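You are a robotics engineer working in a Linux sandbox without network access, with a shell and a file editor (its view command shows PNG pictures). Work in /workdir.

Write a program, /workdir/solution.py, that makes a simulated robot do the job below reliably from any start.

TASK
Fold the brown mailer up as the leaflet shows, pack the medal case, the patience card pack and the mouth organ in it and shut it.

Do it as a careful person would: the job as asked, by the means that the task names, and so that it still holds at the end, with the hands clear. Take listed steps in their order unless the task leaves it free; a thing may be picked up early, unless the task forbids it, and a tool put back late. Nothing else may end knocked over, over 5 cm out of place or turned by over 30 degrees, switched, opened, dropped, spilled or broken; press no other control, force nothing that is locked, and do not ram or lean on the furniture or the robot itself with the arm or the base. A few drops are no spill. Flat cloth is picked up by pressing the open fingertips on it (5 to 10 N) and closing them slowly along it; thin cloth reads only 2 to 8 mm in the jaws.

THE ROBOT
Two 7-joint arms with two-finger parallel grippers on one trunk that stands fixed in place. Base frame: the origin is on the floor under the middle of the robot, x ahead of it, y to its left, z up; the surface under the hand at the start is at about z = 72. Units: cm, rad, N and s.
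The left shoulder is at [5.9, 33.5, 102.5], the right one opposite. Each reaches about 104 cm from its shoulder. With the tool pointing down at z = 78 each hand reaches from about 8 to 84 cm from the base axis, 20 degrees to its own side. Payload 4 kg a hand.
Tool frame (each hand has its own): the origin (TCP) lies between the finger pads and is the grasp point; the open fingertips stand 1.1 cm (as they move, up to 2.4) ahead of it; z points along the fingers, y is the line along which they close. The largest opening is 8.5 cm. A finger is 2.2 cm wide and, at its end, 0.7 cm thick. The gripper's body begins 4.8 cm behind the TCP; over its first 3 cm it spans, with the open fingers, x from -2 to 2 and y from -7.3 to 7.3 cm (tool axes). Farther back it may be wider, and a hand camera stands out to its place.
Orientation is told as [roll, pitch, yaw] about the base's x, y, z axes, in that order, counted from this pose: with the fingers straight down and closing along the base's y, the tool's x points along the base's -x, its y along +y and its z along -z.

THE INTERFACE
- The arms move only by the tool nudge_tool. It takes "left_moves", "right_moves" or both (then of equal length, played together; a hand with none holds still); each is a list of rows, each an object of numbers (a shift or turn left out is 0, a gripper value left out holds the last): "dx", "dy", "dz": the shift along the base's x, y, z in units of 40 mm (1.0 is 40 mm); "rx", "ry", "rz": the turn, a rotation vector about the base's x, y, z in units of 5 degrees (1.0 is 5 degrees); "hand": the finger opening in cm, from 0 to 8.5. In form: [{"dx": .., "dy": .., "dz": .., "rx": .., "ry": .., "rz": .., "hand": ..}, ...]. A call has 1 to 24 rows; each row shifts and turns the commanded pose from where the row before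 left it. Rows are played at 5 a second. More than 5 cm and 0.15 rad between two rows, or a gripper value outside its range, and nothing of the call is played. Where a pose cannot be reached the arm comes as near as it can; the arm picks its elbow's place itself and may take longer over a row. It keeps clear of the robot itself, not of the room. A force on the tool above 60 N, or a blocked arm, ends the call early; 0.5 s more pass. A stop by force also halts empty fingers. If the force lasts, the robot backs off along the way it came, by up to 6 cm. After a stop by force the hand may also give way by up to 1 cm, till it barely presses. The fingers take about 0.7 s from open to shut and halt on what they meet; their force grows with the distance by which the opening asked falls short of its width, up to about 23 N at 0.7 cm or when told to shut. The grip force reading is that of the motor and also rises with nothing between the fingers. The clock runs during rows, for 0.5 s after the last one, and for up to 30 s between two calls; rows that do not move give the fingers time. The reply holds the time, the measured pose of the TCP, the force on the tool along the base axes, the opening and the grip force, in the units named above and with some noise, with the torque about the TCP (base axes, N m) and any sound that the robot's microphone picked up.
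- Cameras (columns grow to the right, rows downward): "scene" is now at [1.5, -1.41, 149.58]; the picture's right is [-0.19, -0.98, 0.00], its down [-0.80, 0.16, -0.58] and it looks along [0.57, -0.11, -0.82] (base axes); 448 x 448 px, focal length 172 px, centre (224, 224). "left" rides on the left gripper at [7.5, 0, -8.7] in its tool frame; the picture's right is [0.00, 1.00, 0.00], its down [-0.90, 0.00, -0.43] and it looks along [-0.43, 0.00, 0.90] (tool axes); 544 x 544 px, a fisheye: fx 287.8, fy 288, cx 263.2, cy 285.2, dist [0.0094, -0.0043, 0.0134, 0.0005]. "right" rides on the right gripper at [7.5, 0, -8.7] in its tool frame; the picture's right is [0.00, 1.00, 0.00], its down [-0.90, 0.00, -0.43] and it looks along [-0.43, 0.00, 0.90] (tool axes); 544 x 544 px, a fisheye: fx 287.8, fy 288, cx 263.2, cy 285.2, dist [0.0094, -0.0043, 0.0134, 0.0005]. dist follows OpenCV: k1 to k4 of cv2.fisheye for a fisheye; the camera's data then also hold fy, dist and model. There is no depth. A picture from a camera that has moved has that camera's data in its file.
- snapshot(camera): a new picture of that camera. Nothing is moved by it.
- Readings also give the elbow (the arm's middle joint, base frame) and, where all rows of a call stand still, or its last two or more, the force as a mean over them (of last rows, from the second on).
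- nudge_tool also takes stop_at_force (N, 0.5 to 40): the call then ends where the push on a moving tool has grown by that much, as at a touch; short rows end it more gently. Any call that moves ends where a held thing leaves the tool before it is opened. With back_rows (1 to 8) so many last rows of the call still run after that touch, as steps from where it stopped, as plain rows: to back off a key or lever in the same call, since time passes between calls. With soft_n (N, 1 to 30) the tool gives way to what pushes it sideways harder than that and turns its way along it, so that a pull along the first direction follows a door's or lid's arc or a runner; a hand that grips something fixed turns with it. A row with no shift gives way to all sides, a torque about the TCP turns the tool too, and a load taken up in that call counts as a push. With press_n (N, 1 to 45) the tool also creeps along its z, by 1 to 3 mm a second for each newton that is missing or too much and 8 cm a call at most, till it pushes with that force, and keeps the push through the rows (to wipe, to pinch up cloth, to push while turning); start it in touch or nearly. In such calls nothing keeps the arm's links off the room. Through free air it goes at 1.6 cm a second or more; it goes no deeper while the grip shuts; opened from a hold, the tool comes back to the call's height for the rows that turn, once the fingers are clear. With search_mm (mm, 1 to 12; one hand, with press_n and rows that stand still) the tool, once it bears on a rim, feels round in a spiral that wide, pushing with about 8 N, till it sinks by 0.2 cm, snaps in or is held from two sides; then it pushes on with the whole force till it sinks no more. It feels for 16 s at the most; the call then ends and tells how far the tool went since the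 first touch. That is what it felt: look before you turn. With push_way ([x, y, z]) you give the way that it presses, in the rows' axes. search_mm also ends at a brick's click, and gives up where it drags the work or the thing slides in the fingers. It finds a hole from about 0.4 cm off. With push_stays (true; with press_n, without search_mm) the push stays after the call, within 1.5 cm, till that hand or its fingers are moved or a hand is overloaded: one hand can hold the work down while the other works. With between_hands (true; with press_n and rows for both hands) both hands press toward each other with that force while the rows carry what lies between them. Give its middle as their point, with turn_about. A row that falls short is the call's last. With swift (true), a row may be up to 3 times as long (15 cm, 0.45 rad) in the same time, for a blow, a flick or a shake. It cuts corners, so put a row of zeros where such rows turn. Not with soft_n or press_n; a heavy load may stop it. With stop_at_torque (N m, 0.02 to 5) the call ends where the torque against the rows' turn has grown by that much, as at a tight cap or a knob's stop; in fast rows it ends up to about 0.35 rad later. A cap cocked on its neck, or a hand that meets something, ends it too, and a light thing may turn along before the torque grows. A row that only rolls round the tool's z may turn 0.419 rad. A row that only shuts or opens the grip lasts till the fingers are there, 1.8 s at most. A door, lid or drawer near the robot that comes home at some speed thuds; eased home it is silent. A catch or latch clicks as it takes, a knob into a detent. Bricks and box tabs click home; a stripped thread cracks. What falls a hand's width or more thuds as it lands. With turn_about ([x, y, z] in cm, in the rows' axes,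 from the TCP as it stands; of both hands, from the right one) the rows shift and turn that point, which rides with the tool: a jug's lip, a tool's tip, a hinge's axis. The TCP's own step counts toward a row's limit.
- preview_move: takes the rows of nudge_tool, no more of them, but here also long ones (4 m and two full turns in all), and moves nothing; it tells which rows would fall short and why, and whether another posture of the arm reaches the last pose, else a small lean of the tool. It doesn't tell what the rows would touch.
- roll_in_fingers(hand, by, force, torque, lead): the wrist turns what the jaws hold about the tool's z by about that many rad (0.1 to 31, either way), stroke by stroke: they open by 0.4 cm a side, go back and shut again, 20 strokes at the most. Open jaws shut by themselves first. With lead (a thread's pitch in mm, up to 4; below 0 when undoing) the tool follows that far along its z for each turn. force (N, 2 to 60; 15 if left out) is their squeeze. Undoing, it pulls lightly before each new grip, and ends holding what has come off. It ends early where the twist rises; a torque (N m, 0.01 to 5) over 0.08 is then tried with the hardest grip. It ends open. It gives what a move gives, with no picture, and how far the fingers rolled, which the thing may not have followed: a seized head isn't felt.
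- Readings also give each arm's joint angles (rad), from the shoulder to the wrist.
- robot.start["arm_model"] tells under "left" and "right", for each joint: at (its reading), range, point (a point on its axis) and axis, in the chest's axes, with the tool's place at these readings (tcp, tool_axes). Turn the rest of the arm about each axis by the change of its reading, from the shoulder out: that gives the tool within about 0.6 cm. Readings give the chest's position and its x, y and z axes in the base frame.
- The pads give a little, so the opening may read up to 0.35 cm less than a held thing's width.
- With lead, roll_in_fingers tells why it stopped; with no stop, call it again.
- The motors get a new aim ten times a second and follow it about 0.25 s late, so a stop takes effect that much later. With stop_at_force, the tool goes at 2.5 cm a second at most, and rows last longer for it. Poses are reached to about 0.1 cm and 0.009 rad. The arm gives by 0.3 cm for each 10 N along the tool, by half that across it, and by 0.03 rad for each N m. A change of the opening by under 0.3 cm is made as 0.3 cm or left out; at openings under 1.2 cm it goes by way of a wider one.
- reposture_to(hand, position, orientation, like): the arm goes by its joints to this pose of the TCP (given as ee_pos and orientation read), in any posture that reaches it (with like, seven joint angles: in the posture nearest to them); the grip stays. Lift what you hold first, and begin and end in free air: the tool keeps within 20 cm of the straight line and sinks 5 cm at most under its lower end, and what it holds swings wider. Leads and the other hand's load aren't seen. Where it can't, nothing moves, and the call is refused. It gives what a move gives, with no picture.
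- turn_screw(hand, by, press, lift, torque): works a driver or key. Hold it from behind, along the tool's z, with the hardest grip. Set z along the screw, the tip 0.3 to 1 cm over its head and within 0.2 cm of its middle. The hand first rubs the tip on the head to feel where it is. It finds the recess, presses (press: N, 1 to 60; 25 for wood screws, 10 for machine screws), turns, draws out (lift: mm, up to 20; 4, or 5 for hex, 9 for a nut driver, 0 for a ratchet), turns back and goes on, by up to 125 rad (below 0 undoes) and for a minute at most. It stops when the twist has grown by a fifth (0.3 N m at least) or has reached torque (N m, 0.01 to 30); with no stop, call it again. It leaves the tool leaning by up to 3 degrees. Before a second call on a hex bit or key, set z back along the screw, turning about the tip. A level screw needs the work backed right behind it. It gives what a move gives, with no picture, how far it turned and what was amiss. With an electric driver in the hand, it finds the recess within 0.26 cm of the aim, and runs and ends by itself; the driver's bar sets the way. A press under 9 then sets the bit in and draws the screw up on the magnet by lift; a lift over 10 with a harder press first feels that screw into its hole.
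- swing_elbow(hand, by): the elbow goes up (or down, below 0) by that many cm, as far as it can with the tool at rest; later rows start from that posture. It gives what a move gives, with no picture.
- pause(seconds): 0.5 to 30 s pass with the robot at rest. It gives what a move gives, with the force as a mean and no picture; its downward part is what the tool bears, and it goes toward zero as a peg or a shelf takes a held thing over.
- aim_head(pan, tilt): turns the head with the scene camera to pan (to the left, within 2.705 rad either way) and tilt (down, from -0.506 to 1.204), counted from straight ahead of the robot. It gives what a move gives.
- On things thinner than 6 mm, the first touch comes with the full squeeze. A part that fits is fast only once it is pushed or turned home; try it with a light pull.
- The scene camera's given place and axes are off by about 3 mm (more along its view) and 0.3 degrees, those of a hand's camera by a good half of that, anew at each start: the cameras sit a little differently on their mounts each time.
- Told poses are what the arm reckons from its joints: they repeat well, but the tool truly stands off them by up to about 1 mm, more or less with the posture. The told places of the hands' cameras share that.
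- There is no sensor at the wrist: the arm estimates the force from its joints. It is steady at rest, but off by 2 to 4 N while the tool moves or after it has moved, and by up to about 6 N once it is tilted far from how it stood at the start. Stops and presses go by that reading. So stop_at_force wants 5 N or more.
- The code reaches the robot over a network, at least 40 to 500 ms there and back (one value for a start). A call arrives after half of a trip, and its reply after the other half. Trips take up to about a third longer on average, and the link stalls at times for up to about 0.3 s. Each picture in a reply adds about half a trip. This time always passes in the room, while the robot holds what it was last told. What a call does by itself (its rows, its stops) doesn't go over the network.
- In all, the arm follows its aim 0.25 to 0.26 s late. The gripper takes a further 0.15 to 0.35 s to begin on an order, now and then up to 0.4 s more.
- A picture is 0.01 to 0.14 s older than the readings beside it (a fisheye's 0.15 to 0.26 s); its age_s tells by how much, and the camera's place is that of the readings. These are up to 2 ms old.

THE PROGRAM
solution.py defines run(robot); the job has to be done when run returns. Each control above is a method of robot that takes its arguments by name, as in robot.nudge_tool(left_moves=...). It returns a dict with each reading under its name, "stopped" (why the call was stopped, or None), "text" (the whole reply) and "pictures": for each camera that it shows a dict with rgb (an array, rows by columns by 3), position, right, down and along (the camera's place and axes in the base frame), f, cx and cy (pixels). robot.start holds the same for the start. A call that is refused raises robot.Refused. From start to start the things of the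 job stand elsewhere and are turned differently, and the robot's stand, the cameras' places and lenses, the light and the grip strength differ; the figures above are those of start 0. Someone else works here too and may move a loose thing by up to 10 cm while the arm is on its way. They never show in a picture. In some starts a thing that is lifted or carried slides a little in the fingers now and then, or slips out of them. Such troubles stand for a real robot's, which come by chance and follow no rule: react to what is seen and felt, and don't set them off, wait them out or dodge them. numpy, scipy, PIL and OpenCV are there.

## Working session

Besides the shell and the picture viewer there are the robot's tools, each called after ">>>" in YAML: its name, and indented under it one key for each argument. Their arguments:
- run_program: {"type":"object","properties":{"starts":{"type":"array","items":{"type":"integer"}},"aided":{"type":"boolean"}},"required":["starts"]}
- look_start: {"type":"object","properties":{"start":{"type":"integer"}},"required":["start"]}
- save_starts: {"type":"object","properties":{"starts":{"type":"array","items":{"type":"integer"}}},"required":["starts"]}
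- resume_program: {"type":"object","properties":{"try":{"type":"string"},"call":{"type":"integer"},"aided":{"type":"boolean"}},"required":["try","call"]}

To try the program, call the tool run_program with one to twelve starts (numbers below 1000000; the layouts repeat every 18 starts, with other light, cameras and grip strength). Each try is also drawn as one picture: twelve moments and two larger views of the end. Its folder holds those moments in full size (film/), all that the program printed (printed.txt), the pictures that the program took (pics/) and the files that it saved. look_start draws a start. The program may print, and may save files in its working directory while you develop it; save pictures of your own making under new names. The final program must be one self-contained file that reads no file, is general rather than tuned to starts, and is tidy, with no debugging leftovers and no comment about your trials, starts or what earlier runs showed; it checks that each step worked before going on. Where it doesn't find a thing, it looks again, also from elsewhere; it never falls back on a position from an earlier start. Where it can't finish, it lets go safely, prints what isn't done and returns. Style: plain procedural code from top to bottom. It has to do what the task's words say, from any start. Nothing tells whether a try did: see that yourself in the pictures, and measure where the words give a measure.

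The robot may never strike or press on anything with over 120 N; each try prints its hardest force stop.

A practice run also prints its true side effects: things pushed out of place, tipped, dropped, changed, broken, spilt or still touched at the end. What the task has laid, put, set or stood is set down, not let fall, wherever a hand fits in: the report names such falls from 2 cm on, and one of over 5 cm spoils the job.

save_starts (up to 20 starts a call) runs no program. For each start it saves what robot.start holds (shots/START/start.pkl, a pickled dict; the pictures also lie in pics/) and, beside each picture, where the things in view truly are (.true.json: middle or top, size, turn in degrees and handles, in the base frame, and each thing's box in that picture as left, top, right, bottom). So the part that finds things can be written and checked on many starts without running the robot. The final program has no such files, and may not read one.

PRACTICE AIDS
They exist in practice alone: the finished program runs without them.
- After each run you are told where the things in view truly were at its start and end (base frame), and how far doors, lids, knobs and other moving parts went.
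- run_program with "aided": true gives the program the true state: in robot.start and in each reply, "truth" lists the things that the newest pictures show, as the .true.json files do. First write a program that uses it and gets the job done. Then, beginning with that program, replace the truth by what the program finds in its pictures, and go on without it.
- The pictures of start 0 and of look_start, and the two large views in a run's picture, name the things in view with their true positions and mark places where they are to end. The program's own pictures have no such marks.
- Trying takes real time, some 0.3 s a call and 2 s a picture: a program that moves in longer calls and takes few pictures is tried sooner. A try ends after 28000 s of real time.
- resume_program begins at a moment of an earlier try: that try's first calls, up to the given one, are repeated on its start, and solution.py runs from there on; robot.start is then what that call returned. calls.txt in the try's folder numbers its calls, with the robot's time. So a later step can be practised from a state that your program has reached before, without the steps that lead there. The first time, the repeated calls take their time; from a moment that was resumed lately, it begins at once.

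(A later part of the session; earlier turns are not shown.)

```bash
cd /workdir; cat dev/lib1.py; cat dev/steps1.py
```

```text
import numpy as np, cv2
from scipy.spatial.transform import Rotation as Rot
R0 = np.diag([-1.0, 1.0, -1.0])
HANDS = ('left', 'right')
SPIN_MID = {'left': 170.0, 'right': 215.0}
S = {'cmd': {}, 'gap': {}}
def unit(v): return np.asarray(v, float) / np.linalg.norm(v)
def rz(d): return Rot.from_euler('z', d, degrees=True).as_matrix()
def cs(d): return np.cos(np.radians(d)), np.sin(np.radians(d))
def wrap(a, mid=0.0): return (a - mid + 180) % 360 - 180 + mid
def tip_len(gap): return np.sqrt(5.75**2 - (gap / 2 - 0.57)**2) - 3.3
def axes(q):
    """q = x, y, z, lean about x, lean about y, spin"""
    return Rot.from_rotvec([q[3], q[4], 0], degrees=True).as_matrix() @ rz(q[5]) @ R0
def as_pose(p, R, near):
    axis = np.cross([0, 0, -1.0], R[:, 2]); n = np.linalg.norm(axis)
    lean = axis / max(n, 1e-9) * np.arctan2(n, -R[2, 2])
    M = Rot.from_rotvec(-lean).as_matrix() @ R @ R0
    return np.r_[p, np.degrees(lean[:2]), wrap(np.degrees(np.arctan2(M[1, 0], M[0, 0])), near)]
def measured(h, near=None):
    r = S['r']; R = Rot.from_euler('xyz', r[h + '_orientation']).as_matrix() @ R0
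    return as_pose(r[h + '_ee_pos'], R, near if near is not None else 180 + np.degrees(r[h + '_joint angles'][6]) * (1 if h == 'right' else -1))
def reach(h, q): return np.linalg.norm(q[:3] - 30.95 * axes(q)[:, 2] - [5.9, 33.5 if h == 'left' else -33.5, 102.5])
def begin(robot):
    S['robot'] = robot; S['r'] = robot.start
    for h in HANDS:
        S['cmd'][h] = measured(h); S['gap'][h] = round(robot.start[h + '_finger_gap'], 1)
def set_box(x, y, yaw): S['box'] = np.array([x, y, yaw], float)
def world(p, box=None):
    x, y, yaw = S['box'] if box is None else box
    return np.array([x, y, 72.0]) + rz(yaw) @ np.asarray(p, float)
def pose(h, tip, tilt=0, az=0, cam=180, gap=0.0, way=None, off=(0, 0, 0), box=None):
    """hand with its fingertips at tip, leaning by tilt toward az, the camera toward cam (box frame); with way, tip is the corner that leads that way"""
    yaw = (S['box'] if box is None else box)[2]
    c, s = cs(az + yaw)
    q = np.array([0, 0, 0, -tilt * s, tilt * c, wrap(cam + yaw - 180, SPIN_MID[h])])
    R = axes(q); off = np.array(off, float) + [0, 0, tip_len(gap)]
    if way is not None:
        w = np.clip(R.T @ rz(yaw) @ unit(way) * 12, -1, 1)
        off += [1.1 * w[0], (gap / 2 + 0.7) * w[1], 0]
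    q[:3] = world(tip, box) - R @ off
    return q
def row_of(a, b, gap):
    w = Rot.from_matrix(axes(b) @ axes(a).T).as_rotvec(degrees=True)
    row = dict(zip(('dx', 'dy', 'dz', 'rx', 'ry', 'rz'), map(float, np.r_[(b[:3] - a[:3]) / 4, w / 5])))
    if gap is not None: row['hand'] = float(gap)
    return row
def rows_needed(a, b, step, turn):
    Rs = [axes(a + t * (b - a)) for t in np.linspace(0, 1, 9)]
    swing = 8 * max(Rot.from_matrix(B @ A.T).magnitude() for A, B in zip(Rs, Rs[1:]))
    return int(np.ceil(max(np.linalg.norm(b[:3] - a[:3]) / step, np.degrees(swing) / turn, 1e-6)))
def move(left=None, right=None, gl=None, gr=None, step=4.5, turn=8.2, **kw):
    gaps = {'left': gl, 'right': gr}
    ways = {h: list(w) if w is not None else [S['cmd'][h]] for h, w in zip(HANDS, (left, right)) if w is not None or gaps[h] is not None}
    rows = {h: [S['cmd'][h]] for h in ways}
    for i in range(max(map(len, ways.values()))):
        legs = {h: (rows[h][-1], w[min(i, len(w) - 1)]) for h, w in ways.items()}
        k = max(rows_needed(a, b, step, turn) for a, b in legs.values())
        for h, (a, b) in legs.items(): rows[h] += [a + (b - a) * (j + 1) / k for j in range(k)]
    for h in ways:
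        if gaps[h] is not None: S['gap'][h] = gaps[h]
    total = len(rows[h])
    for i in range(0, total - 1, 24):
        part = {h: rows[h][i:i + 25] for h in ways}
        r = S['r'] = S['robot'].nudge_tool(**{h + '_moves': [row_of(a, b, gaps[h]) for a, b in zip(p, p[1:])] for h, p in part.items()}, **kw)
        for h in ways: S['cmd'][h] = part[h][-1]
        notes = [l for l in r['text'].split('\n') if not l.startswith(('time:', 'left_', 'right_', 'chest', 'head pan', 'left joints allow', 'right joints allow', 'stopped in', 'stops so far'))]
        if notes: print('NOTE', notes)
        if 'out of reach' in r['text']: status('short', True); raise RuntimeError('out of reach')
        if r['stopped']:
            print('STOPPED', r['stopped'][:90])
            for h in ways: S['cmd'][h] = measured(h, S['cmd'][h][5])
            if 'passed its limit' in r['stopped']: status('force', True); raise RuntimeError(r['stopped'])
            if 'left the tool' not in r['stopped']: break
            k = min(i + int(r['stopped'].split('row ')[1].split()[0]), total - 1)
            return move(*[rows[h][k:] if h in ways else None for h in HANDS], gl, gr, step, turn, **kw)
    return r
def wait(t): S['r'] = S['robot'].pause(seconds=t)
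# ---- dev
def print(*a):
    with open('log.txt', 'a') as f: f.write(' '.join(str(x) for x in a) + '\n')
def status(tag='', joints=False):
    r = S['r']; s = f"{tag:12s} t={r['time']:.0f}"
    for h in HANDS:
        e = measured(h, S['cmd'][h][5]) - S['cmd'][h]
        s += f" |{h[0]} e{np.round(e[:3], 1).tolist()} {np.abs(e[3:]).max():.0f}d F{np.round(r[h + '_force']).astype(int).tolist()} g{r[h + '_finger_gap']:.1f}"
        if joints: s += f" j{np.round(r[h + '_joint angles'], 1).tolist()}"
    print(s.replace(', ', ','))
TR = {}
SHORT = lambda n: ''.join(w[0] for w in n.replace('brown mailer ', '').split()).upper()
def truth(c='scene', tag='', update=True):
    r = S['robot'].snapshot(camera=c) if c else S['r']
    seen = {t['name']: t for t in r.get('truth', [])}
    TR.update(seen); m = seen.get('brown mailer')
    if m and update: set_box(*m['centre'][:2], wrap(m['yaw'] + 90, S['box'][2] if 'box' in S else 0))
    print(f'  [{tag}]', (m['centre'], m['yaw'] + 90, m['tilt']) if m else None, ' '.join(f"{SHORT(n)}={t['now']:.0f}" for n, t in sorted(seen.items()) if 'now' in t and abs(t['now']) > 0.5))
    return r

def run(robot):
    import traceback
    begin(robot)
    try: main(robot)
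    except Exception: print(traceback.format_exc()[-500:])
X, Y, Z = np.eye(3)
DOWN = -Z
REST = 82.0
def mark(*a, **k): pass
def swing(u, n, angle):
    """direction of a panel folded by angle, and the way in which it is pushed"""
    c, s = cs(angle)
    return u * c + n * s, n * c - u * s
def push(h, hinge, u, n, r, angle, edge=None, **hand):
    d, m = swing(u, n, angle)
    q = pose(h, hinge + r * d - 0.15 * m, way=m, **hand)
    ahead = rz(S['box'][2]).T @ axes(q)[:, 2]
    if edge and ahead @ m < 0: q = pose(h, hinge + edge * d - 0.15 * m + (edge - r) * ahead, way=m, **hand)
    return q
def back_off(q, by):
    return np.r_[q[:3] - by * axes(q)[:, 2], q[3:]]
def raised(q, by): return q + np.array([0, 0, by, 0, 0, 0])
GRIP = 6.0
EDGE = 40.0
def boxes(a, b, turn=20):
    n = int(abs(b[2] - a[2]) / turn) + 1
    return [a + (b - a) * i / n for i in range(1, n + 1)]
def shove(y):
    a = S['box'].copy()
    yaw = a[2] + np.clip(25 - a[2], 0, 2.5 * (a[0] - 49))
    c, s = cs(yaw)
    b = np.array([EDGE - 3.8 + 13.2 * c + 5 * abs(s), y, yaw])
    def pin(h, out, z, box=None):
        side = 1 if h == 'left' else -1
        if h == 'left': return pose(h, [7.05 + out, side * (15.65 + out), z], cam=0, box=box)
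        return pose(h, [5.9 + out, side * (15.65 + out), z], 25, 180, 0, way=DOWN, box=box)
    move(*[[pin(h, 1.2, 6)] for h in HANDS], gl=0, gr=0); truth(tag='above')
    move(*[[pin(h, 1.2, 1), pin(h, 1.2, -0.15), pin(h, 0, -0.15)] + [pin(h, 0, -0.15, k) for k in boxes(a, b)] for h in HANDS], step=1.5); status('shoved', True)
    set_box(*b); print('want', np.round(b, 1))
    move(*[[pin(h, 0.6, 0.5), pin(h, 0.6, 6)] for h in HANDS])
def front_wall():
    x, y, yaw = S['box']
    along = float(np.clip(yaw, -5, 5))
    az = np.clip(180 + np.degrees(np.arcsin(np.clip((world([-13.2, along, 0])[1] - 12) / 24, 0, 0.85))), max(205, yaw + 180), 240) - yaw
    hand = dict(tilt=57, az=az, cam=az - 180)
    at = lambda a: push('right', np.array([-5.9, along, 0.15]), -X, Z, 5.8, a, 7.3, **hand)
    hold = lambda z: pose('left', [4.2, 0, z], cam=0, gap=GRIP)
    start = back_off(at(-10), 4)
    move(left=[hold(3), hold(-1.0)], right=[raised(start, 9), start], gl=GRIP, gr=0); status('held', True); mark('front')
    move(right=[at(a) for a in range(-10, 131, 10)]); move(right=[at(a) for a in range(132, 159, 2)]); status('front 140', True); truth(tag='front 140', update=False); wait(4)
    move(right=[at(a) for a in (140, 120, 100, 75)] + [back_off(at(75), 10)]); mark(None)
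def pinch(z=4.3, cam=270, box=None, lean=0, y=0): return pose('left', [-5.9, y, z], lean, cam, cam, box=box)
def take_front(cam, y=0, lean=0, over=13):
    S['grip'] = dict(cam=cam, y=y, lean=lean)
    top = [raised(q, max(0, 72 + over - q[2])) for q in (S['cmd']['left'], back_off(pinch(**S['grip']), 6.5))]
    move(left=top + [back_off(pinch(**S['grip']), 6.5), pinch(**S['grip'])], gl=5.5); mark(None, front=90); move(gl=0); status('pinched')
def let_go_front():
    move(gl=4.0); mark(None, front=REST); move(left=[back_off(S['cmd']['left'], 6.5)])
def slide(*stops):
    way, a = [], S['box']
    for b in stops: way += boxes(a, np.array(b, float)); a = way[-1]
    qs = [pinch(box=k, **S['grip']) for k in way]; spin = S['cmd']['left'][5]
    for q in qs: q[5] = spin = wrap(q[5], spin)
    check(False); move(left=qs, step=3.0); check(True)
    set_box(*a)
def check(on): pass
def back_wall():
    hand = dict(tilt=50, az=0, cam=180)
    at = lambda a: push('left', np.array([5.9, 5.0, 0.15]), X, Z, 23.3, a, 25.3, **hand)
    hold = lambda z: pose('right', [-1, 16.4, z], 48, 90, 270, GRIP, way=DOWN)
    start = back_off(at(-4), 4.5)
    move(left=[raised(start, 12), start], right=[hold(10), hold(2)], gl=0, gr=GRIP); move(right=[hold(-0.9)]); status('held', True); mark('back')
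    move(left=[at(a) for a in np.linspace(-4, 141, 21)]); status('back 140', True); truth(tag='back 140', update=False); wait(4)
    move(left=[at(a) for a in np.linspace(141, 70, 8)[1:]] + [back_off(at(70), 5)]); mark(None)
    move(right=[hold(6)])
def ears(side):
    for end, lean, first in ((-1, 90, -42), (1, 69, -24)):
        up, inward = swing(end * X, Z, lean)
        hinge = np.array([5.9 * end, 9.48 * side, 0.15]) + 3.3 * up
        def at(a):
            skew = side * np.interp(a, [0, 90], [0, 13]) * (end > 0)
            return push('right', hinge, side * Y, inward, 3.9, a, 5.3, tilt=55, az=90 * side + skew, cam=180 + skew)
        name = ('front' if end < 0 else 'back') + 'ear' + ('L' if side > 0 else 'R')
        move(right=[back_off(at(first), 5.5), at(first)], gr=0); mark(name)
        move(right=[at(a) for a in np.linspace(first, 150, 13)[1:]]); status(name); truth(tag=name, update=False); wait(4)
        move(right=[at(120), at(90), back_off(at(80), 7)]); mark(None)
    truth(tag='ears', update=False)
def side_wall(side):
    out = side * Y
    def finger(tip, tilt, way):
        """the hand with the end of its inner finger at tip"""
        q = pose('right', tip, tilt, 90 * side, 180, WIDE)
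        c, s = cs(tilt); inner = -out * c + Z * s
        q[:3] -= rz(S['box'][2]) @ inner * (WIDE / 2 + 0.35 + 0.35 * np.clip(12 * inner @ way, -1, 1))
        return q
    def lift(a):
        d, m = swing(out, Z, a); tilt = 55
        return finger(9.82 * out + 0.15 * Z + np.interp(a, [0, 30], [13.8, 12.6]) * d - 0.15 * m, tilt, m)
    def roll(a):
        d, m = swing(Z, -out, a)
        return finger(np.interp(a, [0, 90], [9.8, 9.2]) * out + 7.45 * Z + np.interp(a, [0, 90, 160], [5.3, 4.8, 4.8]) * d - 0.15 * m, np.interp(a, [0, 90, 160], [55, 25, 0]), m)
    n = 'L' if side > 0 else 'R'
    start = lift(-8) + np.r_[rz(S['box'][2]) @ out * 2.5, 0, 0, 0]
    move(right=[raised(start, 7), start, lift(-8)], gr=WIDE); mark('outer' + n); status('under')
    move(right=[lift(a) for a in range(0, 91, 10)]); status('lifted', True); truth(tag='lifted', update=False); mark(None, **{'outer' + n: 90}); check(False)
    for stretch in ((15, 30, 45, 60, 75, 90), (105, 120, 135, 150, 160)):
        move(right=[roll(a) for a in stretch], step=1.5); status('roll', True); truth('right', tag='roll', update=False)
    move(right=[pose('right', 9.2 * out + 0.75 * Z, 0, 0, 180, 2.0)], gr=5.0, step=1.5); truth(tag='centred', update=False)
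    move(gr=0); status('squeezed'); truth('right', tag='squeezed', update=False)
    move(gr=4); move(right=[raised(S['cmd']['right'], 9)]); truth(tag='side', update=False)
WIDE = 6.0
def take_flap(side, lean=12):
    cam = 180 + 90 * side
    def at(a, r=22.3): return pose('left', np.array([5.9, -3 * side, 0.15]) + r * swing(X, Z, a)[0], lean, cam, cam)
    start = at(70, 21.5)
    move(left=[raised(S['cmd']['left'], max(0, 101 - S['cmd']['left'][2])), raised(start, 5.5), start], gl=8.5)
    check(False); move(left=[at(80), at(90)], gl=4); move(gl=0); mark(None, back=90); check(True); status('flap held')
def let_go_flap():
    move(gl=4); move(left=[back_off(S['cmd']['left'], 6)])
def park_right():
    move(right=[raised(S['cmd']['right'], max(0, 92 - S['cmd']['right'][2])), np.array([36, -8, 95, 0, 0, S['cmd']['right'][5]])])
def fold_up():
    front_wall(); truth()
    take_front(270); slide((55,32,60),(57.5,27,135)); let_go_front(); truth()
    back_wall(); truth()
    move(right=[back_off(S['cmd']['right'], 7)], gr=0)
    take_front(90, over=29); truth()
    ears(1)
    move(right=[back_off(S['cmd']['right'], 9)])
    slide((57,33,160),(57,33,270),(54.5,28,312)); truth()
    ears(-1)
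    let_go_front(); take_flap(-1); truth(update=False)
    side_wall(-1)
    park_right()
    let_go_flap(); truth()
    take_front(270, -3, 10, over=29)
    slide((57,30,400),(54.5,28,495)); set_box(54.5,28,135); truth()
    side_wall(1)
    park_right()
    slide((52,24,70),(49,20,0)); let_go_front(); truth()
```

```bash
cd /workdir; cat dev/steps2.py; cat dev/vis.py; cat /tmp/v1.py; cat dev/cam.py; cat /tmp/avg.py
```

```text
SIZE = {'medal case': (9.0, 5.0, 1.7), 'patience card pack': (6.8, 4.7, 1.7), 'mouth organ': (10.0, 2.7, 1.9)}
def holding(name, foot, yaw, lean, roll, high):
    """right hand on a thing whose underside has its middle at foot; the hand leans along the thing by lean, and the thing rolls with it"""
    turn = rz(yaw) @ Rot.from_euler('x', roll, degrees=True).as_matrix()
    R = turn @ Rot.from_euler('y', -lean, degrees=True).as_matrix() @ rz(180) @ R0
    tip = foot + turn @ [0.5 * np.tan(np.radians(lean)), 0, high + 1.1 * np.sin(np.radians(lean))]
    return as_pose(tip - tip_len(SIZE[name][1]) * R[:, 2], R, SPIN_MID['right'])
def pack(name, y):
    length, width, height = SIZE[name]
    t = TR[name]; foot = np.r_[t['centre'][:2], t['foot_top_z'][0]]
    high = 0.2
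    most = np.degrees(np.arcsin(0.7 / width))
    options = [(yaw, lean, roll) for yaw in (t['yaw'], t['yaw'] + 180) for lean in (24,) for roll in (0, -most / 2, most / 2, -most, most)]
    def cost(o):
        q = holding(name, foot, *o, high)
        return 20 * max(0, reach('right', q) - 69) + o[1] + 3 * abs(o[2]) + abs(q[5] - 200) / 20
    yaw, lean, roll = min(options, key=cost); print(name, yaw, lean, roll)
    grasp = holding(name, foot + [0, 0, width / 2 * abs(np.sin(np.radians(roll)))], yaw, lean, roll, high)
    over = lambda q, z: raised(q, z - q[2])
    check(False); move(right=[over(S['cmd']['right'], max(87, S['cmd']['right'][2])), over(grasp, 87), raised(grasp, 3)], gr=width + 2.4); move(right=[grasp], step=1.5); move(gr=0); status('grasp'); check(True)
    if S.get('probe'):
        truth('right', update=False)
        for dz in (0.8, 2.0):
            move(right=[raised(grasp, dz)], step=1.0); truth('right', update=False); print(TR[name]['centre'], TR[name]['tilt']); wait(2); truth('right', update=False); print(TR[name]['centre'], TR[name]['tilt'], S['r']['right_finger_force']); status('probe')
    tip = 22 * np.sign(y)
    place = holding(name, world([0.3, y, 0.35 + width / 2 * abs(np.sin(np.radians(tip)))]), S['box'][2], lean, tip, high)
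    out = rz(S['box'][2]) @ unit([0, -np.tan(np.radians(tip)), 1])
    entry = place + np.r_[out * 9, 0, 0, 0]
    g = S.get('fake') and width
    beside = entry + np.r_[rz(S['box'][2]) @ [-2, -22 - y, 2], 0, 0, 0]
    move(right=[over(grasp, 84), beside, entry + np.r_[rz(S['box'][2]) @ [-1, 0, 1], 0, 0, 0], entry], gr=g); status('entry'); truth('right', update=False)
    move(right=[place], step=1.2); status('placed')
    move(gr=width + 0.8); move(right=[entry]); truth('right', 'packed'); show_items(); move(right=[beside])
def show_items():
    for n in SIZE:
        if n in TR and TR[n]['centre'][1] > 3: print('   ', n, np.round(rz(S['box'][2]).T @ (np.array(TR[n]['centre']) - world([0, 0, 0])), 1), round(wrap(TR[n]['yaw'] - S['box'][2])), TR[n]['tilt'])
def press_tops(sides=(1, -1)):
    for side in sides:
        at = lambda z: pose('left', [0, 9.45 * side, z], 10, 180, 180)
        move(left=[at(11), at(8.5)], gl=0); r = move(left=[at(6.7)], step=0.5); status('top'); truth(tag='top', update=False); move(left=[at(11)])
    truth(tag='tops')
def lock(h, side):
    at = lambda z: pose(h, [0, 9.45 * side, z], 15, 180, 180, 1.0)
    move(**{h: [at(10), at(1.0)], 'g' + h[0]: 3.0}); status('above')
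    move(**{'g' + h[0]: 0}); status('squeezed')
    move(**{h: [at(0.0)]}, step=0.3); status('down'); truth(tag='down', update=False)
    move(**{'g' + h[0]: 3.0}); status('open'); move(**{h: [at(10)]}); truth(tag='locked')
def park(h):
    side = 1 if h == 'left' else -1
    q = S['cmd'][h]; up = raised(q, max(0, 90 - q[2]))
    move(**{h: [up, np.array([42, 15 + 32 * side, 95, 0, 0, q[5]])]})
def on_lid(s, y, back=85):
    return np.array([5.9, y, 0.15]) + (7.3 + s) * swing(X, Z, back)[0]
def hold_lid():
    q = pose('left', on_lid(7.6, 7.4, 89.5), 48, 90, 90)
    move(left=[back_off(q, 12), q], gl=5); mark(None, back=89.5); move(gl=0); status('lid held')
def flap():
    up, inward = swing(X, Z, 89.5)
    def at(a):
        return push('right', on_lid(11.45, -3, 89.5), up, inward, 4.8, a, 6.55, tilt=np.interp(a, [0, 120], [35, 45]), az=np.interp(a, [0, 120], [235, 205]), cam=np.interp(a, [0, 120], [10, 20]))
    move(right=[raised(S['cmd']['right'], 102 - S['cmd']['right'][2]), raised(at(-15), 3.5), at(-15)], gr=0); mark('flap')
    move(right=[at(a) for a in np.linspace(-15, 122, 13)[1:]]); status('flap'); truth(tag='flap', update=False); wait(3)
    move(right=[at(90), at(55), back_off(at(55), 4)]); mark(None); truth(tag='flap', update=False)
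def wing(h, side, back, top):
    up, inward = swing(X, Z, back)
    def at(a):
        skew = 10 if side > 0 else -22
        return push(h, on_lid(4.6, 8.7 * side, back), side * Y, inward, 4.9, a, 6.3, tilt=68, az=90 * side + skew, cam=skew)
    name = 'wing' + ('L' if side > 0 else 'R')
    start = back_off(at(-28), 6)
    move(**{h: [start + np.r_[rz(S['box'][2]) @ [-10, 2 * side, 4], 0, 0, 0], start, at(-28)], 'g' + h[0]: 0}); mark(name)
    move(**{h: [at(a) for a in np.linspace(-28, top, 15)[1:]]}); status(name); truth(tag=name, update=False); wait(4)
    move(**{h: [at(125), at(95), back_off(at(80), 7)]}); mark(None); truth(tag=name, update=False)
def hold_front_right():
    q = pose('right', [-5.9, -3, 4.3], 15, 270, 270)
    move(right=[back_off(q, 9) + np.r_[rz(S['box'][2]) @ [-3, -4, 0], 0, 0, 0], back_off(q, 6), q], gr=4); move(gr=0); status('front held')
JAW = 4.6
def astride(lid, corner):
    """left hand upright, one fingertip on the lid and one on the flap, which meet at the angle corner"""
    along, down = swing(X, Z, 180 - lid); hang, inward = swing(X, Z, 360 - lid - corner)
    ridge = np.array([5.95, 0, 7.45]) + 11.45 * along - 0.15 * (down + inward) / (1 + down @ inward)
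    cot = lambda a: 1 / np.tan(np.radians(a))
    depth = JAW / (cot(lid) - cot(lid + corner))
    return pose('left', ridge + [depth * cot(lid) - JAW / 2, 0, -depth], cam=90, gap=JAW)
def tuck():
    start = astride(90, 75) + np.r_[rz(S['box'][2]) @ [0.5, 0, 0], 0, 0, 0]
    move(left=[raised(S['cmd']['left'], 97 - S['cmd']['left'][2]), raised(start, 6)], gl=JAW); check(False)
    move(left=[start], step=1.2); status('astride'); truth('left', update=False)
    for part in ([(85, 74), (75, 72), (67, 70)], [(60, 69), (52, 68), (45, 67)], [(40, 67), (34, 67)], [(30, 67), (26, 68)]):
        move(left=[astride(*k) for k in part], step=1.0); status('tuck'); truth('left', tag=str(part[-1]), update=False)
    def on_top(lid):
        along, down = swing(X, Z, 180 - lid)
        return pose('left', np.array([5.95, 0, 7.45]) + 7.9 * along - 0.15 * down - JAW / 2 * X, cam=90, gap=JAW)
    move(left=[on_top(a) for a in (22, 16, 10)], step=0.7); status('in'); truth('left', tag='in', update=False)
    move(left=[on_top(a) for a in (5, 0, -2)], step=0.7); status('pressed'); truth('left', tag='pressed', update=False)
    move(left=[on_top(12)], gl=0); truth(tag='shut')
    at = lambda z: pose('left', [-4.0, 0, z], cam=90)
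    move(left=[at(9.5), at(8.3)]); move(left=[at(7.1)], step=0.4); status('pressed'); truth(tag='pressed', update=False); wait(4)
    move(left=[at(8), at(20)]); truth(tag='shut', update=False)
def shut():
    hold_lid(); flap(); wing('right', -1, 89.5, 168)
    move(gl=5); move(left=[back_off(S['cmd']['left'], 12)])
    hold_front_right(); wing('left', 1, 89.5, 166)
    finish()
def finish():
    move(gr=3); q = back_off(S['cmd']['right'], 4.5); move(right=[q, q + np.r_[rz(S['box'][2]) @ [-5, -5, 2], 0, 0, 0]]); park('right'); tuck()
    wait(5); truth(tag='end'); truth('left', tag='end')
import numpy as np, cv2
TABLE = 72.0
def project(pic, points):
    """pixel columns and rows of points of the base frame; -1 where the camera cannot see them"""
    d = points - pic['position']
    x, y, z = d @ pic['right'], d @ pic['down'], d @ pic['along']
    r = np.hypot(x, y) + 1e-9
    t = np.arctan2(r, z)
    k = pic['dist']
    bent = t * (1 + k[0] * t**2 + k[1] * t**4 + k[2] * t**6 + k[3] * t**8) / r
    return [np.where(t < 1.08, c + f * bent * a, -1).astype(np.float32)
            for c, f, a in ((pic['cx'], pic['f'], x), (pic['cy'], pic['fy'], y))]
def plan_view(pic, middle, z, n, cell):
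    """log colours of the level plane z, n cells to each side of middle (rows along x), and where it is seen"""
    steps = np.arange(-n, n + 1) * cell
    grid = np.stack(np.meshgrid(middle[0] + steps, middle[1] + steps, [z], indexing='ij'), -1)[:, :, 0]
    u, v = project(pic, grid)
    image = cv2.GaussianBlur(pic['rgb'].astype(np.float32), (0, 0), max(0.5, 4 * cell))
    seen = (np.minimum(u, v) > 2) & (np.maximum(u, v) < len(image) - 3)
    return np.log(cv2.remap(image, u, v, cv2.INTER_LINEAR, borderMode=cv2.BORDER_REPLICATE) + 6), seen
def edge_map(view, seen, blur):
    """edges as complex numbers: the angle is twice that of the normal, the size tops out at 1"""
    r, g, b = np.moveaxis(cv2.GaussianBlur(view, (0, 0), blur), -1, 0)
    field = 0
    for channel in ((r + g + b) / 3, 2 * (g - b), 2 * (r - g)):
        along_x, along_y = np.gradient(channel)
        field = field + (along_x + 1j * along_y)**2
    smooth = lambda a, s: cv2.GaussianBlur(a.astype(np.float32), (0, 0), s)
    size = np.abs(field)
    field = field / (size + np.median(size[seen]) * 3 + 1e-9) * seen
    return smooth(field.real, blur) + 1j * smooth(field.imag, blur)
def along_lines(lines):
    """points every half cm on lines of (x, y) corners, as complex numbers, with their doubled normals"""
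    points, normals = [], []
    for line in lines:
        corners = [complex(*c) for c in line]
        for a, b in zip(corners, corners[1:]):
            n = max(1, round(2 * abs(b - a)))
            points += [a + (b - a) * (i + 0.5) / n for i in range(n)]
            normals += [-((b - a) / abs(b - a))**2] * n
    return np.array(points), np.array(normals)
def match(pics, model, guess, shift, turns, cell):
    """scores of the model (heights above the table with their lines) for each turn and shift about the guess"""
    n = int(shift / cell)
    scores = np.zeros((len(turns), 2 * n + 1, 2 * n + 1), np.float32)
    total = 0
    for z, lines in model.items():
        points, normals = along_lines(lines)
        m = int(np.abs(points).max() / cell) + 2
        edges = sum(edge_map(*plan_view(pic, guess, TABLE + z, m + n, cell), max(1.0, 0.13 / cell)) for pic in pics).astype(np.complex64)
        total += len(points)
        for score, turn in zip(scores, np.exp(1j * np.radians(guess[2] + turns))):
            cells = points * turn / cell + m * (1 + 1j)
            for i, j, normal in zip(np.rint(cells.real).astype(int), np.rint(cells.imag).astype(int), np.conj(normals * turn**2).astype(np.complex64)):
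                score += (edges[i:i + 2 * n + 1, j:j + 2 * n + 1] * normal).real
    k, i, j = np.unravel_index(scores.argmax(), scores.shape)
    return np.array(guess) + [(i - n) * cell, (j - n) * cell, turns[k]], scores / total
def locate(pics, model, guess, shift, turn):
    rough, scores = match(pics, model, guess, shift, np.arange(-turn, turn + 0.1, 1.5), 0.25)
    pose, fine = match(pics, model, rough, 0.5, np.arange(-1.5, 1.6, 0.3), 0.07)
    return pose, fine.max(), scores
def mirrored(*lines): return [[(x, y * side) for x, y in line] for line in lines for side in (1, -1)]
def fore_and_aft(*lines): return [[(x * end, y) for x, y in line] for line in lines for end in (1, -1)]
SIDE = fore_and_aft([(5.9, 9.8), (5.9, 17.1)], [(5.6, 17.8), (5.25, 24.7), (0, 24.7)], [(0, 17.45), (5.6, 17.45)], [(0, 9.8), (5.9, 9.8)])
LONG_WALL = [[(5.9, 0), (5.9, 9.5), (13.1, 9.5)], [(13.2, 0), (13.2, 9.5), (12.8, 12.4), (11.4, 14.8), (6.7, 14.8)]]
LID = mirrored([(13.4, 8.7), (24.65, 8.7)], [(24.65, 0), (24.65, 8.2), (29, 8.2), (30.5, 7.5), (31.2, 6), (31.2, 0)], [(23.6, 9), (21.4, 15), (17, 15), (14.8, 11.8), (13.6, 10)])
FLAT = {0.3: mirrored(*SIDE, *fore_and_aft(*LONG_WALL)) + LID}
import sys,time; sys.path.insert(0,'/workdir/dev'); sys.path.insert(0,'/tmp')
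from vis import *; from avg import T; import pickle
for n in range(18):
    s=pickle.load(open(f'/workdir/shots/{n}/start.pkl','rb')); m=T(n)['brown mailer']; tr=np.r_[m['centre'][:2],m['yaw']+90]
    t=time.time(); p,sc,scores=locate([s['pictures']['left']],FLAT,(58,22,0),22,66)
    k,i,j=np.unravel_index(scores.argmax(),scores.shape); o=scores.copy(); o[max(0,k-3):k+4,max(0,i-6):i+7,max(0,j-6):j+7]=0
    print(n,np.round(p-tr,2),f'{sc:.2f} rough {scores.max():.2f} other {o.max():.2f} {time.time()-t:.1f}s')
import numpy as np, cv2, pickle, json
def project(c, P):
    P = np.asarray(P, float)
    d = P - np.asarray(c['position'])
    x, y, z = d @ np.asarray(c['right']), d @ np.asarray(c['down']), d @ np.asarray(c['along'])
    if c.get('model') == 'fisheye':
        r = np.hypot(x, y) + 1e-12; t = np.arctan2(r, z); k = c['dist']
        td = t * (1 + k[0] * t**2 + k[1] * t**4 + k[2] * t**6 + k[3] * t**8)
        return np.stack([c['cx'] + c['f'] * td * x / r, c['cy'] + c['fy'] * td * y / r], -1)
    return np.stack([c['cx'] + c['f'] * x / z, c['cy'] + c['f'] * y / z], -1)
def plane_view(c, O, U, V, ur, vr, res):
    u = np.arange(ur[0], ur[1], res); v = np.arange(vr[0], vr[1], res)
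    uu, vv = np.meshgrid(u, v)
    P = np.asarray(O) + uu[..., None] * np.asarray(U) + vv[..., None] * np.asarray(V)
    m = project(c, P).astype(np.float32)
    return cv2.remap(c['rgb'], m[..., 0], m[..., 1], cv2.INTER_CUBIC)
def loadpic(path):
    c = json.load(open(path + '.json')); c['rgb'] = cv2.imread(path + '.png')[:, :, ::-1].copy(); return c
import sys; sys.path.insert(0,'/workdir/dev')
from cam import *
import glob
from scipy.spatial.transform import Rotation as Rot
def T(n):
    T={}
    for f in glob.glob(f'/workdir/shots/{n}/pics/*.true.json'):
        d=json.load(open(f)); d=d if isinstance(d,list) else d.get('things',d)
        for t in d: T[t['name']]=t
    return T
if __name__=='__main__':
    print(json.dumps(T(13)['brown mailer'])); print(json.dumps(T(13)['mouth organ']))
    s=pickle.load(open('/workdir/shots/13/start.pkl','rb')); print({k:(v if k!='rgb' else v.shape) for k,v in s['pictures']['left'].items()})
```

```bash
cd /workdir; cat dev/model.py; cat dev/dry.py; cat /tmp/t1.py; echo ------; cat /tmp/t2.py; ls runs; python3 /tmp/avg.py; cat dev/sheet.py
```

```text
"""offline geometry: blank panels, gripper cloud, clearances"""
import numpy as np, cv2
from functools import lru_cache
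from scipy.spatial.transform import Rotation as Rot
from scipy.spatial import cKDTree
def mir(P, sx, sy): return [(x * sx, y * sy) for x, y in P]
PAN = {}   # name: parent, hinge point, outward direction, outline
PAN['base'] = (None, None, None, [(-5.9, -9.82), (5.9, -9.82), (5.9, 9.82), (-5.9, 9.82)])
for n, sx in (('front', -1), ('back', 1)):
    PAN[n] = ('base', (5.9 * sx, 0), (sx, 0), mir([(5.9, -9.48), (13.2, -9.48), (13.2, 9.48), (5.9, 9.48)], sx, 1))
    for m, sy in (('L', 1), ('R', -1)):
        PAN[n + 'ear' + m] = (n, (0, 9.48 * sy), (0, sy), mir([(6.3, 9.48), (13.0, 9.48), (12.8, 12.3), (11.5, 14.8), (6.3, 14.8)], sx, sy))
PAN['lid'] = ('back', (13.2, 0), (1, 0), [(13.2, -8.7), (24.65, -8.7), (24.65, 8.7), (13.2, 8.7)])
PAN['flap'] = ('lid', (24.65, 0), (1, 0), [(24.65, -8.2), (29, -8.2), (30.5, -7.5), (31.2, -6), (31.2, 6), (30.5, 7.5), (29, 8.2), (24.65, 8.2)])
for m, sy in (('L', 1), ('R', -1)):
    PAN['wing' + m] = ('lid', (0, 8.7 * sy), (0, sy), mir([(13.3, 8.7), (23.5, 8.7), (21.3, 15), (17, 15), (14.8, 11.8)], 1, sy))
    PAN['outer' + m] = ('base', (0, 9.82 * sy), (0, sy), mir([(-5.9, 9.82), (5.9, 9.82), (5.9, 17.12), (-5.9, 17.12)], 1, sy))
    PAN['top' + m] = ('outer' + m, (0, 17.12 * sy), (0, sy), mir([(-5.6, 17.12), (5.6, 17.12), (5.6, 17.81), (-5.6, 17.81)], 1, sy))
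    PAN['inner' + m] = ('top' + m, (0, 17.81 * sy), (0, sy), mir([(-5.6, 17.81), (5.6, 17.81), (5.3, 24.7), (4.1, 25), (-4.1, 25), (-5.3, 24.7)], 1, sy))
def frames(ang):
    T = {}
    for n, (par, H, u, _) in PAN.items():
        if par is None: T[n] = (np.eye(3), np.zeros(3)); continue
        R = Rot.from_rotvec(np.cross([u[0], u[1], 0], [0, 0, 1]) * np.radians(ang.get(n, 0))).as_matrix()
        H = np.array([H[0], H[1], 0.15]); Rp, tp = T[par]
        T[n] = (Rp @ R, Rp @ (H - R @ H) + tp)
    return T
def poly_dist(P, poly):
    A = np.array(poly, float); B = np.roll(A, -1, 0); E = B - A
    D = P[:, None] - A[None]
    t = np.clip((D * E).sum(-1) / (E * E).sum(-1), 0, 1)
    d = np.linalg.norm(D - t[..., None] * E, axis=-1).min(1)
    c = E[:, 0] * D[..., 1] - E[:, 1] * D[..., 0]
    return np.where((c >= 0).all(1) | (c <= 0).all(1), 0, d)
def box_pts(x, y, z, s=0.35):
    g = [np.linspace(a, b, max(2, int(np.ceil(abs(b - a) / s)) + 1)) for a, b in (x, y, z)]
    P = np.stack(np.meshgrid(*g, indexing='ij'), -1)
    m = np.ones(P.shape[:3], bool); m[1:-1, 1:-1, 1:-1] = False
    return P[m]
def link(a, b, r, w):
    a, b = np.array(a), np.array(b); L = np.linalg.norm(b - a); e = (b - a) / L; n = np.array([-e[1], e[0]])
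    Q = box_pts((-w, w), (0, L), (-r, r), 0.45)
    yz = a + Q[:, 1:2] * e + Q[:, 2:3] * n
    out = [np.c_[Q[:, 0], yz]]
    for c in (a, b):
        out.append(np.array([(x, c[0] + r * np.cos(t), c[1] + r * np.sin(t)) for x in np.linspace(-w, w, 6) for t in np.linspace(0, 6.28, 9)]))
    return np.vstack(out)
def cyl(r, z0, z1): return np.array([(r * np.cos(t), r * np.sin(t), z) for z in np.arange(z0, z1 + .01, 0.75) for t in np.linspace(0, 6.28, 32)])
def tip_len(gap): return np.sqrt(5.75**2 - (gap / 2 - 0.57)**2) - 3.3
@lru_cache(None)
def gripper(g):
    zt = tip_len(g); zb = -13.76; h = g / 2; al = np.radians(np.interp(g, [0, 2.7, 5, 8.5], [46, 33, 21, 0]) - 6.8)
    parts = {'pad': box_pts((-1.1, 1.1), (h, h + .7), (zt - 3.75, zt), 0.25), 'finger': box_pts((-1.1, 1.1), (h + .7, h + 1.28), (zt - 4.3, zt - .55), 0.3),
             'pivot': link((h + .78, zt - 4.35), (h + 2.52, zt - 4.95), .6, 1.35),
             'elbow': link((h + 2.52, zt - 4.95), (3.06 + 3.17 * np.cos(al) + 0.1, zb + 5.49 + 3.17 * np.sin(al)), .6, 1.35),
             'knuckle': link((1.27, zb + 6.14), (h + .78, zt - 4.35), .6, 1.95)}
    parts = {k: np.vstack([v, v * [1, -1, 1]]) for k, v in parts.items()}
    parts['palm'] = box_pts((-2, 2), (-3.7, 3.7), (-8, -5.6), 0.6)
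    parts['body'] = cyl(3.8, -14.5, -8.0); parts['wrist'] = cyl(4.6, -34, -14.5)
    parts['cam'] = box_pts((3.8, 9.6), (-1.5, 1.5), (-11.3, -8.3), 0.6)
    parts['smallbox'] = box_pts((-5.4, -3), (-1.75, 1.75), (-12, -8.2), 0.6)
    parts['vision'] = box_pts((3, 8.2), (-4.6, 4.6), (-17.5, -14.5), 0.7)
    return np.vstack(list(parts.values())), np.concatenate([[k] * len(v) for k, v in parts.items()])
def cloud(p, R, g):
    P, lab = gripper(round(g, 1)); return P @ R.T + p, lab
def clearances(P, lab, ang, lim=1.0):
    """{(panel, part): distance} below lim; P in the box frame"""
    out = {}
    for n, (R, t) in frames(ang).items():
        Q = (P - t) @ R; dz = np.abs(Q[:, 2] - 0.15); m = dz < lim + 0.15
        if not m.any(): continue
        d = np.hypot(poly_dist(Q[m, :2], PAN[n][3]), np.maximum(dz[m] - 0.15, 0)) - np.where(dz[m] < 0.15, 1e-3, 0)
        for part in set(lab[m][d < lim]): out[(n, part)] = d[lab[m] == part].min()
    return out
def hands_gap(A, B):
    d, j = cKDTree(A[0]).query(B[0]); i = d.argmin(); return d[i], A[1][j[i]], B[1][i]
def draw(clouds, ang, views=((0, 90), (-90, 0), (180, 0)), size=420, span=60):
    """orthographic views: (azimuth of the eye, elevation)"""
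    tiles = []
    for az, el in views:
        a, e = np.radians([az, el]); f = np.array([np.cos(a) * np.cos(e), np.sin(a) * np.cos(e), np.sin(e)]); r = np.array([-np.sin(a), np.cos(a), 0]); u = np.cross(f, r)
        px = lambda P: np.c_[size / 2 + (P - [0, 0, 8]) @ r * size / span, size / 2 - (P - [0, 0, 8]) @ u * size / span].astype(np.int32)
        im = np.full((size, size, 3), 255, np.uint8)
        for (P, _), col in zip(clouds, ((200, 120, 60), (60, 60, 220))):
            q = px(P); q = q[(q >= 0).all(1) & (q < size).all(1)]; im[q[:, 1], q[:, 0]] = col
        for n, (R, t) in frames(ang).items():
            cv2.polylines(im, [px(np.array([(x, y, .15) for x, y in PAN[n][3]]) @ R.T + t)], True, (0, 90, 0), 1)
        tiles.append(im)
    return np.hstack(tiles)
import sys; sys.path.insert(0, '/workdir/dev')
import numpy as np, pickle, builtins, model, cv2
from scipy.spatial.transform import Rotation as Rot
R0 = np.diag([-1.0, 1.0, -1.0])
def subtree(n): return [n] + [k for c, v in model.PAN.items() if v[0] == n for k in subtree(c)]
class Fake:
    """kinematic stand-in: integrates rows, reports clearances, reach and time"""
    def __init__(s, G, start=13, lim=0.6):
        s.G = G; s.start = pickle.load(open(f'/workdir/shots/{start}/start.pkl', 'rb')); s.t = 0; s.lim = lim
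        s.p = {h: np.array(s.start[h + '_ee_pos']) for h in ('left', 'right')}; s.R = {h: R0.copy() for h in s.p}; s.g = {h: 8.5 for h in s.p}
        s.ang = {}; s.rest = {}; s.active = None; s.n = 0; s.pics = []; s.on = True; s.check = True
    def mark(s, name=None, **ang):
        if s.active: s.ang[s.active] = s.rest.get(s.active, 0)
        s.active = name; s.ang.update(ang); s.rest.update(ang)
    def reply(s):
        r = dict(s.start); r['time'] = s.t
        for h in s.p: r[h + '_ee_pos'] = list(s.p[h]); r[h + '_orientation'] = list(Rot.from_matrix(s.R[h] @ R0).as_euler('xyz')); r[h + '_finger_gap'] = s.g[h]
        r['text'] = 'time:'; return r
    def snapshot(s, camera): s.t += 0.2; return {}
    def pause(s, seconds): s.t += seconds + 0.2; s.pics.append(model.draw(s.clouds(), s.ang)); return s.reply()
    def clouds(s):
        x, y, yaw = s.G['S']['box']; B = Rot.from_euler('z', yaw, degrees=True).as_matrix()
        return [model.cloud(B.T @ (s.p[h] - [x, y, 72]), B.T @ s.R[h], s.g[h]) for h in s.p]
    def nudge_tool(s, left_moves=None, right_moves=None, **kw):
        mv = {h: m for h, m in (('left', left_moves), ('right', right_moves)) if m}; n = len(next(iter(mv.values()))); s.n += 1
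        worst = {}; reach = {h: [] for h in mv}; lead = set()
        def note(k, d, i):
            if d < worst.get(k, (9,))[0]: worst[k] = (round(float(d), 2), i)
        for i in range(n):
            for h, m in mv.items():
                w = m[i]; d = np.array([w['dx'], w['dy'], w['dz']]) * 4; v = np.radians([w['rx'], w['ry'], w['rz']]) * 5
                assert np.linalg.norm(d) <= 5 and np.linalg.norm(v) <= 0.15, (d, v)
                s.p[h] = s.p[h] + d; s.R[h] = Rot.from_rotvec(v).as_matrix() @ s.R[h]
                if 'hand' in w: s.g[h] += np.clip(w['hand'] - s.g[h], -2.4, 2.4) if i < n - 1 else w['hand'] - s.g[h]
                reach[h].append(np.linalg.norm(s.p[h] - 30.95 * s.R[h][:, 2] - [5.9, 33.5 if h == 'left' else -33.5, 102.5]))
            if not s.check: continue
            C = s.clouds(); skip = []
            if s.active:
                par, H, u, _ = model.PAN[s.active]; Rp, tp = model.frames(s.ang)[par]; best = s.rest.get(s.active, 0); u = np.array(u, float)
                for (P, lab), h in zip(C, s.p):
                    if h not in mv: continue
                    Q = (P - tp) @ Rp - [H[0], H[1], .15]; a = Q[:, :2] @ u; r = np.hypot(a, Q[:, 2]); th = np.degrees(np.arctan2(Q[:, 2], a) + np.arcsin(np.minimum(.15 / r, 1)))
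                    flat = Q[:, :2] - np.outer(a - r, u) + H
                    ins = np.any([model.poly_dist(flat, model.PAN[k][3]) == 0 for k in subtree(s.active)], 0) & (th < 175)
                    if ins.any() and th[ins].max() > best: best = th[ins].max(); lead.add(lab[ins][th[ins].argmax()])
                s.ang[s.active] = best; s.rest[s.active] = max(s.rest.get(s.active, 0), 0.66 * (min(best, 140) - 15)); skip = subtree(s.active); note('angle', -best, i)
            for (P, lab), h in zip(C, s.p):
                for (pn, part), d in model.clearances(P, lab, s.ang, s.lim).items():
                    if part in ('pad', 'finger') and (pn in skip and h in mv or s.ang.get(pn, 0) == 0 and pn in ('base', 'outerL', 'outerR')): continue
                    note(f'{h[0]}:{pn}/{part}', d, i)
                x, y, yaw = s.G['S']['box']; W = P @ Rot.from_euler('z', yaw, degrees=True).as_matrix().T + [x, y, 0]
                m = (W[:, 0] > 39) & (W[:, 2] < 0.8) & ~np.isin(lab, ('pad', 'finger')) | (W[:, 0] > 38.5) & (W[:, 0] < 41) & (W[:, 2] < 0.3)
                if m.any(): note(f'{h[0]}:table/{lab[m][W[m, 2].argmin()]}', W[m, 2].min(), i)
            if np.linalg.norm(s.p['left'] - s.p['right']) < 45:
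                d, a, b = model.hands_gap(*C)
                if d < 2.0: note(f'hands {a}/{b}', d, i)
        s.t += n * 0.2 + 0.75
        if s.on: builtins.print(f'{s.n:3d} t={s.t:.0f} n={n}', ' '.join(f'{h[0]}:{min(v):.0f}-{max(v):.0f}' + ('!' if max(v) > 71 or min(v) < 27 else '') for h, v in reach.items()), ' '.join(f'{k}={v[0]}@{v[1]}' for k, v in worst.items()), ','.join(lead))
        return s.reply()
def load(*files):
    G = {}; exec(''.join(open('/workdir/' + f).read() for f in files), G)
    F = Fake(G); G['mark'] = F.mark; G['check'] = lambda on: setattr(F, 'check', on)
    G['print'] = lambda *a: None; G['truth'] = lambda *a, **k: None
    G['begin'](F); return G, F
import sys; sys.path.insert(0,'/workdir/dev')
from dry import *
G,F=load('dev/lib1.py','dev/steps1.py')
exec('''
set_box(62,27.9,0)
check(False); shove(30); check(True)
fold_up()
''',G)
------
import sys; sys.path.insert(0,'/workdir/dev')
from dry import *
G,F=load('dev/lib1.py','dev/steps1.py','dev/steps2.py')
F.mark(None,front=90,back=84,**{k+s:90 for k in ('frontear','backear','outer','top','inner') for s in 'LR'})
exec('''
set_box(49,20.1,10)
for n,c,y in (('medal case',[68.6,-22.4,74],-147),('patience card pack',[63.1,-14.3,74],-161),('mouth organ',[59,-5.7,74.1],-145)): TR[n]=dict(centre=c,yaw=y,foot_top_z=[73.2,0],tilt=0)
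lock('left',1); lock('left',-1); park('left')
pack('mouth organ',0); pack('medal case',4.4); pack('patience card pack',-4.3)
shut()
''',G)
cv2.imwrite('/workdir/pics/dry.png',np.vstack(F.pics))
002_start5
003_start5
004_start13
005_start13
006_start13
007_start13
008_start13
009_start10
010_start10
011_start10
012_start10
013_start10
014_start10
015_start10
016_start10
017_start10
018_start10
019_start10
020_start10
020_start13
020_start16
021_start13
022_start13
023_start13
024_start13
025_start13
026_start13
027_start13
028_start13
029_start13
030_start13
031_start13
032_start13
033_start13
034_start13
035_start13
036_start13
037_start13
038_start13
039_start13
040_start10
040_start14
040_start16
040_start7
{"name": "brown mailer", "centre": [62.0, 27.9, 72.1], "size": [19.6, 11.8, 0.3], "yaw": -90.0, "tilt": 0, "foot_top_z": [72.0, 72.3], "box": [234, 253, 363, 322]}
{"name": "mouth organ", "centre": [59.0, -5.7, 74.1], "size": [10.0, 2.7, 1.9], "yaw": -145.0, "tilt": 0, "foot_top_z": [73.2, 75.1], "box": [68, 248, 118, 306]}
{'position': array([ 42.03,  22.36, 112.34]), 'right': array([2.7e-03, 1.0e+00, 7.0e-04]), 'down': array([ 0.9031, -0.0027,  0.4294]), 'along': array([ 4.294e-01, -5.000e-04, -9.031e-01]), 'f': 287.8, 'cx': 263.2, 'cy': 285.2, 'fy': 288.0, 'dist': array([ 0.0094, -0.0043,  0.0134,  0.0005]), 'model': 'fisheye', 'age_s': 0.19, 'rgb': (544, 544, 3)}
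import sys,cv2,numpy as np,glob
d=sorted(glob.glob('/workdir/runs/'+sys.argv[1]+'*'))[-1]
ims=[]
for n in sys.argv[2:]:
    f=glob.glob(f'{d}/pics/{int(n):03d}_*.png')[0]; im=cv2.imread(f); im=cv2.resize(im,(544,544)); cv2.putText(im,f.split('/')[-1][:-4],(5,20),0,0.6,(0,255,255),2); ims.append(im)
w=2 if len(ims) in (2,4) else min(3,len(ims))
while len(ims)%w: ims.append(ims[0]*0)
cv2.imwrite('/workdir/pics/s.png',np.vstack([np.hstack(ims[i:i+w]) for i in range(0,len(ims),w)]))
```

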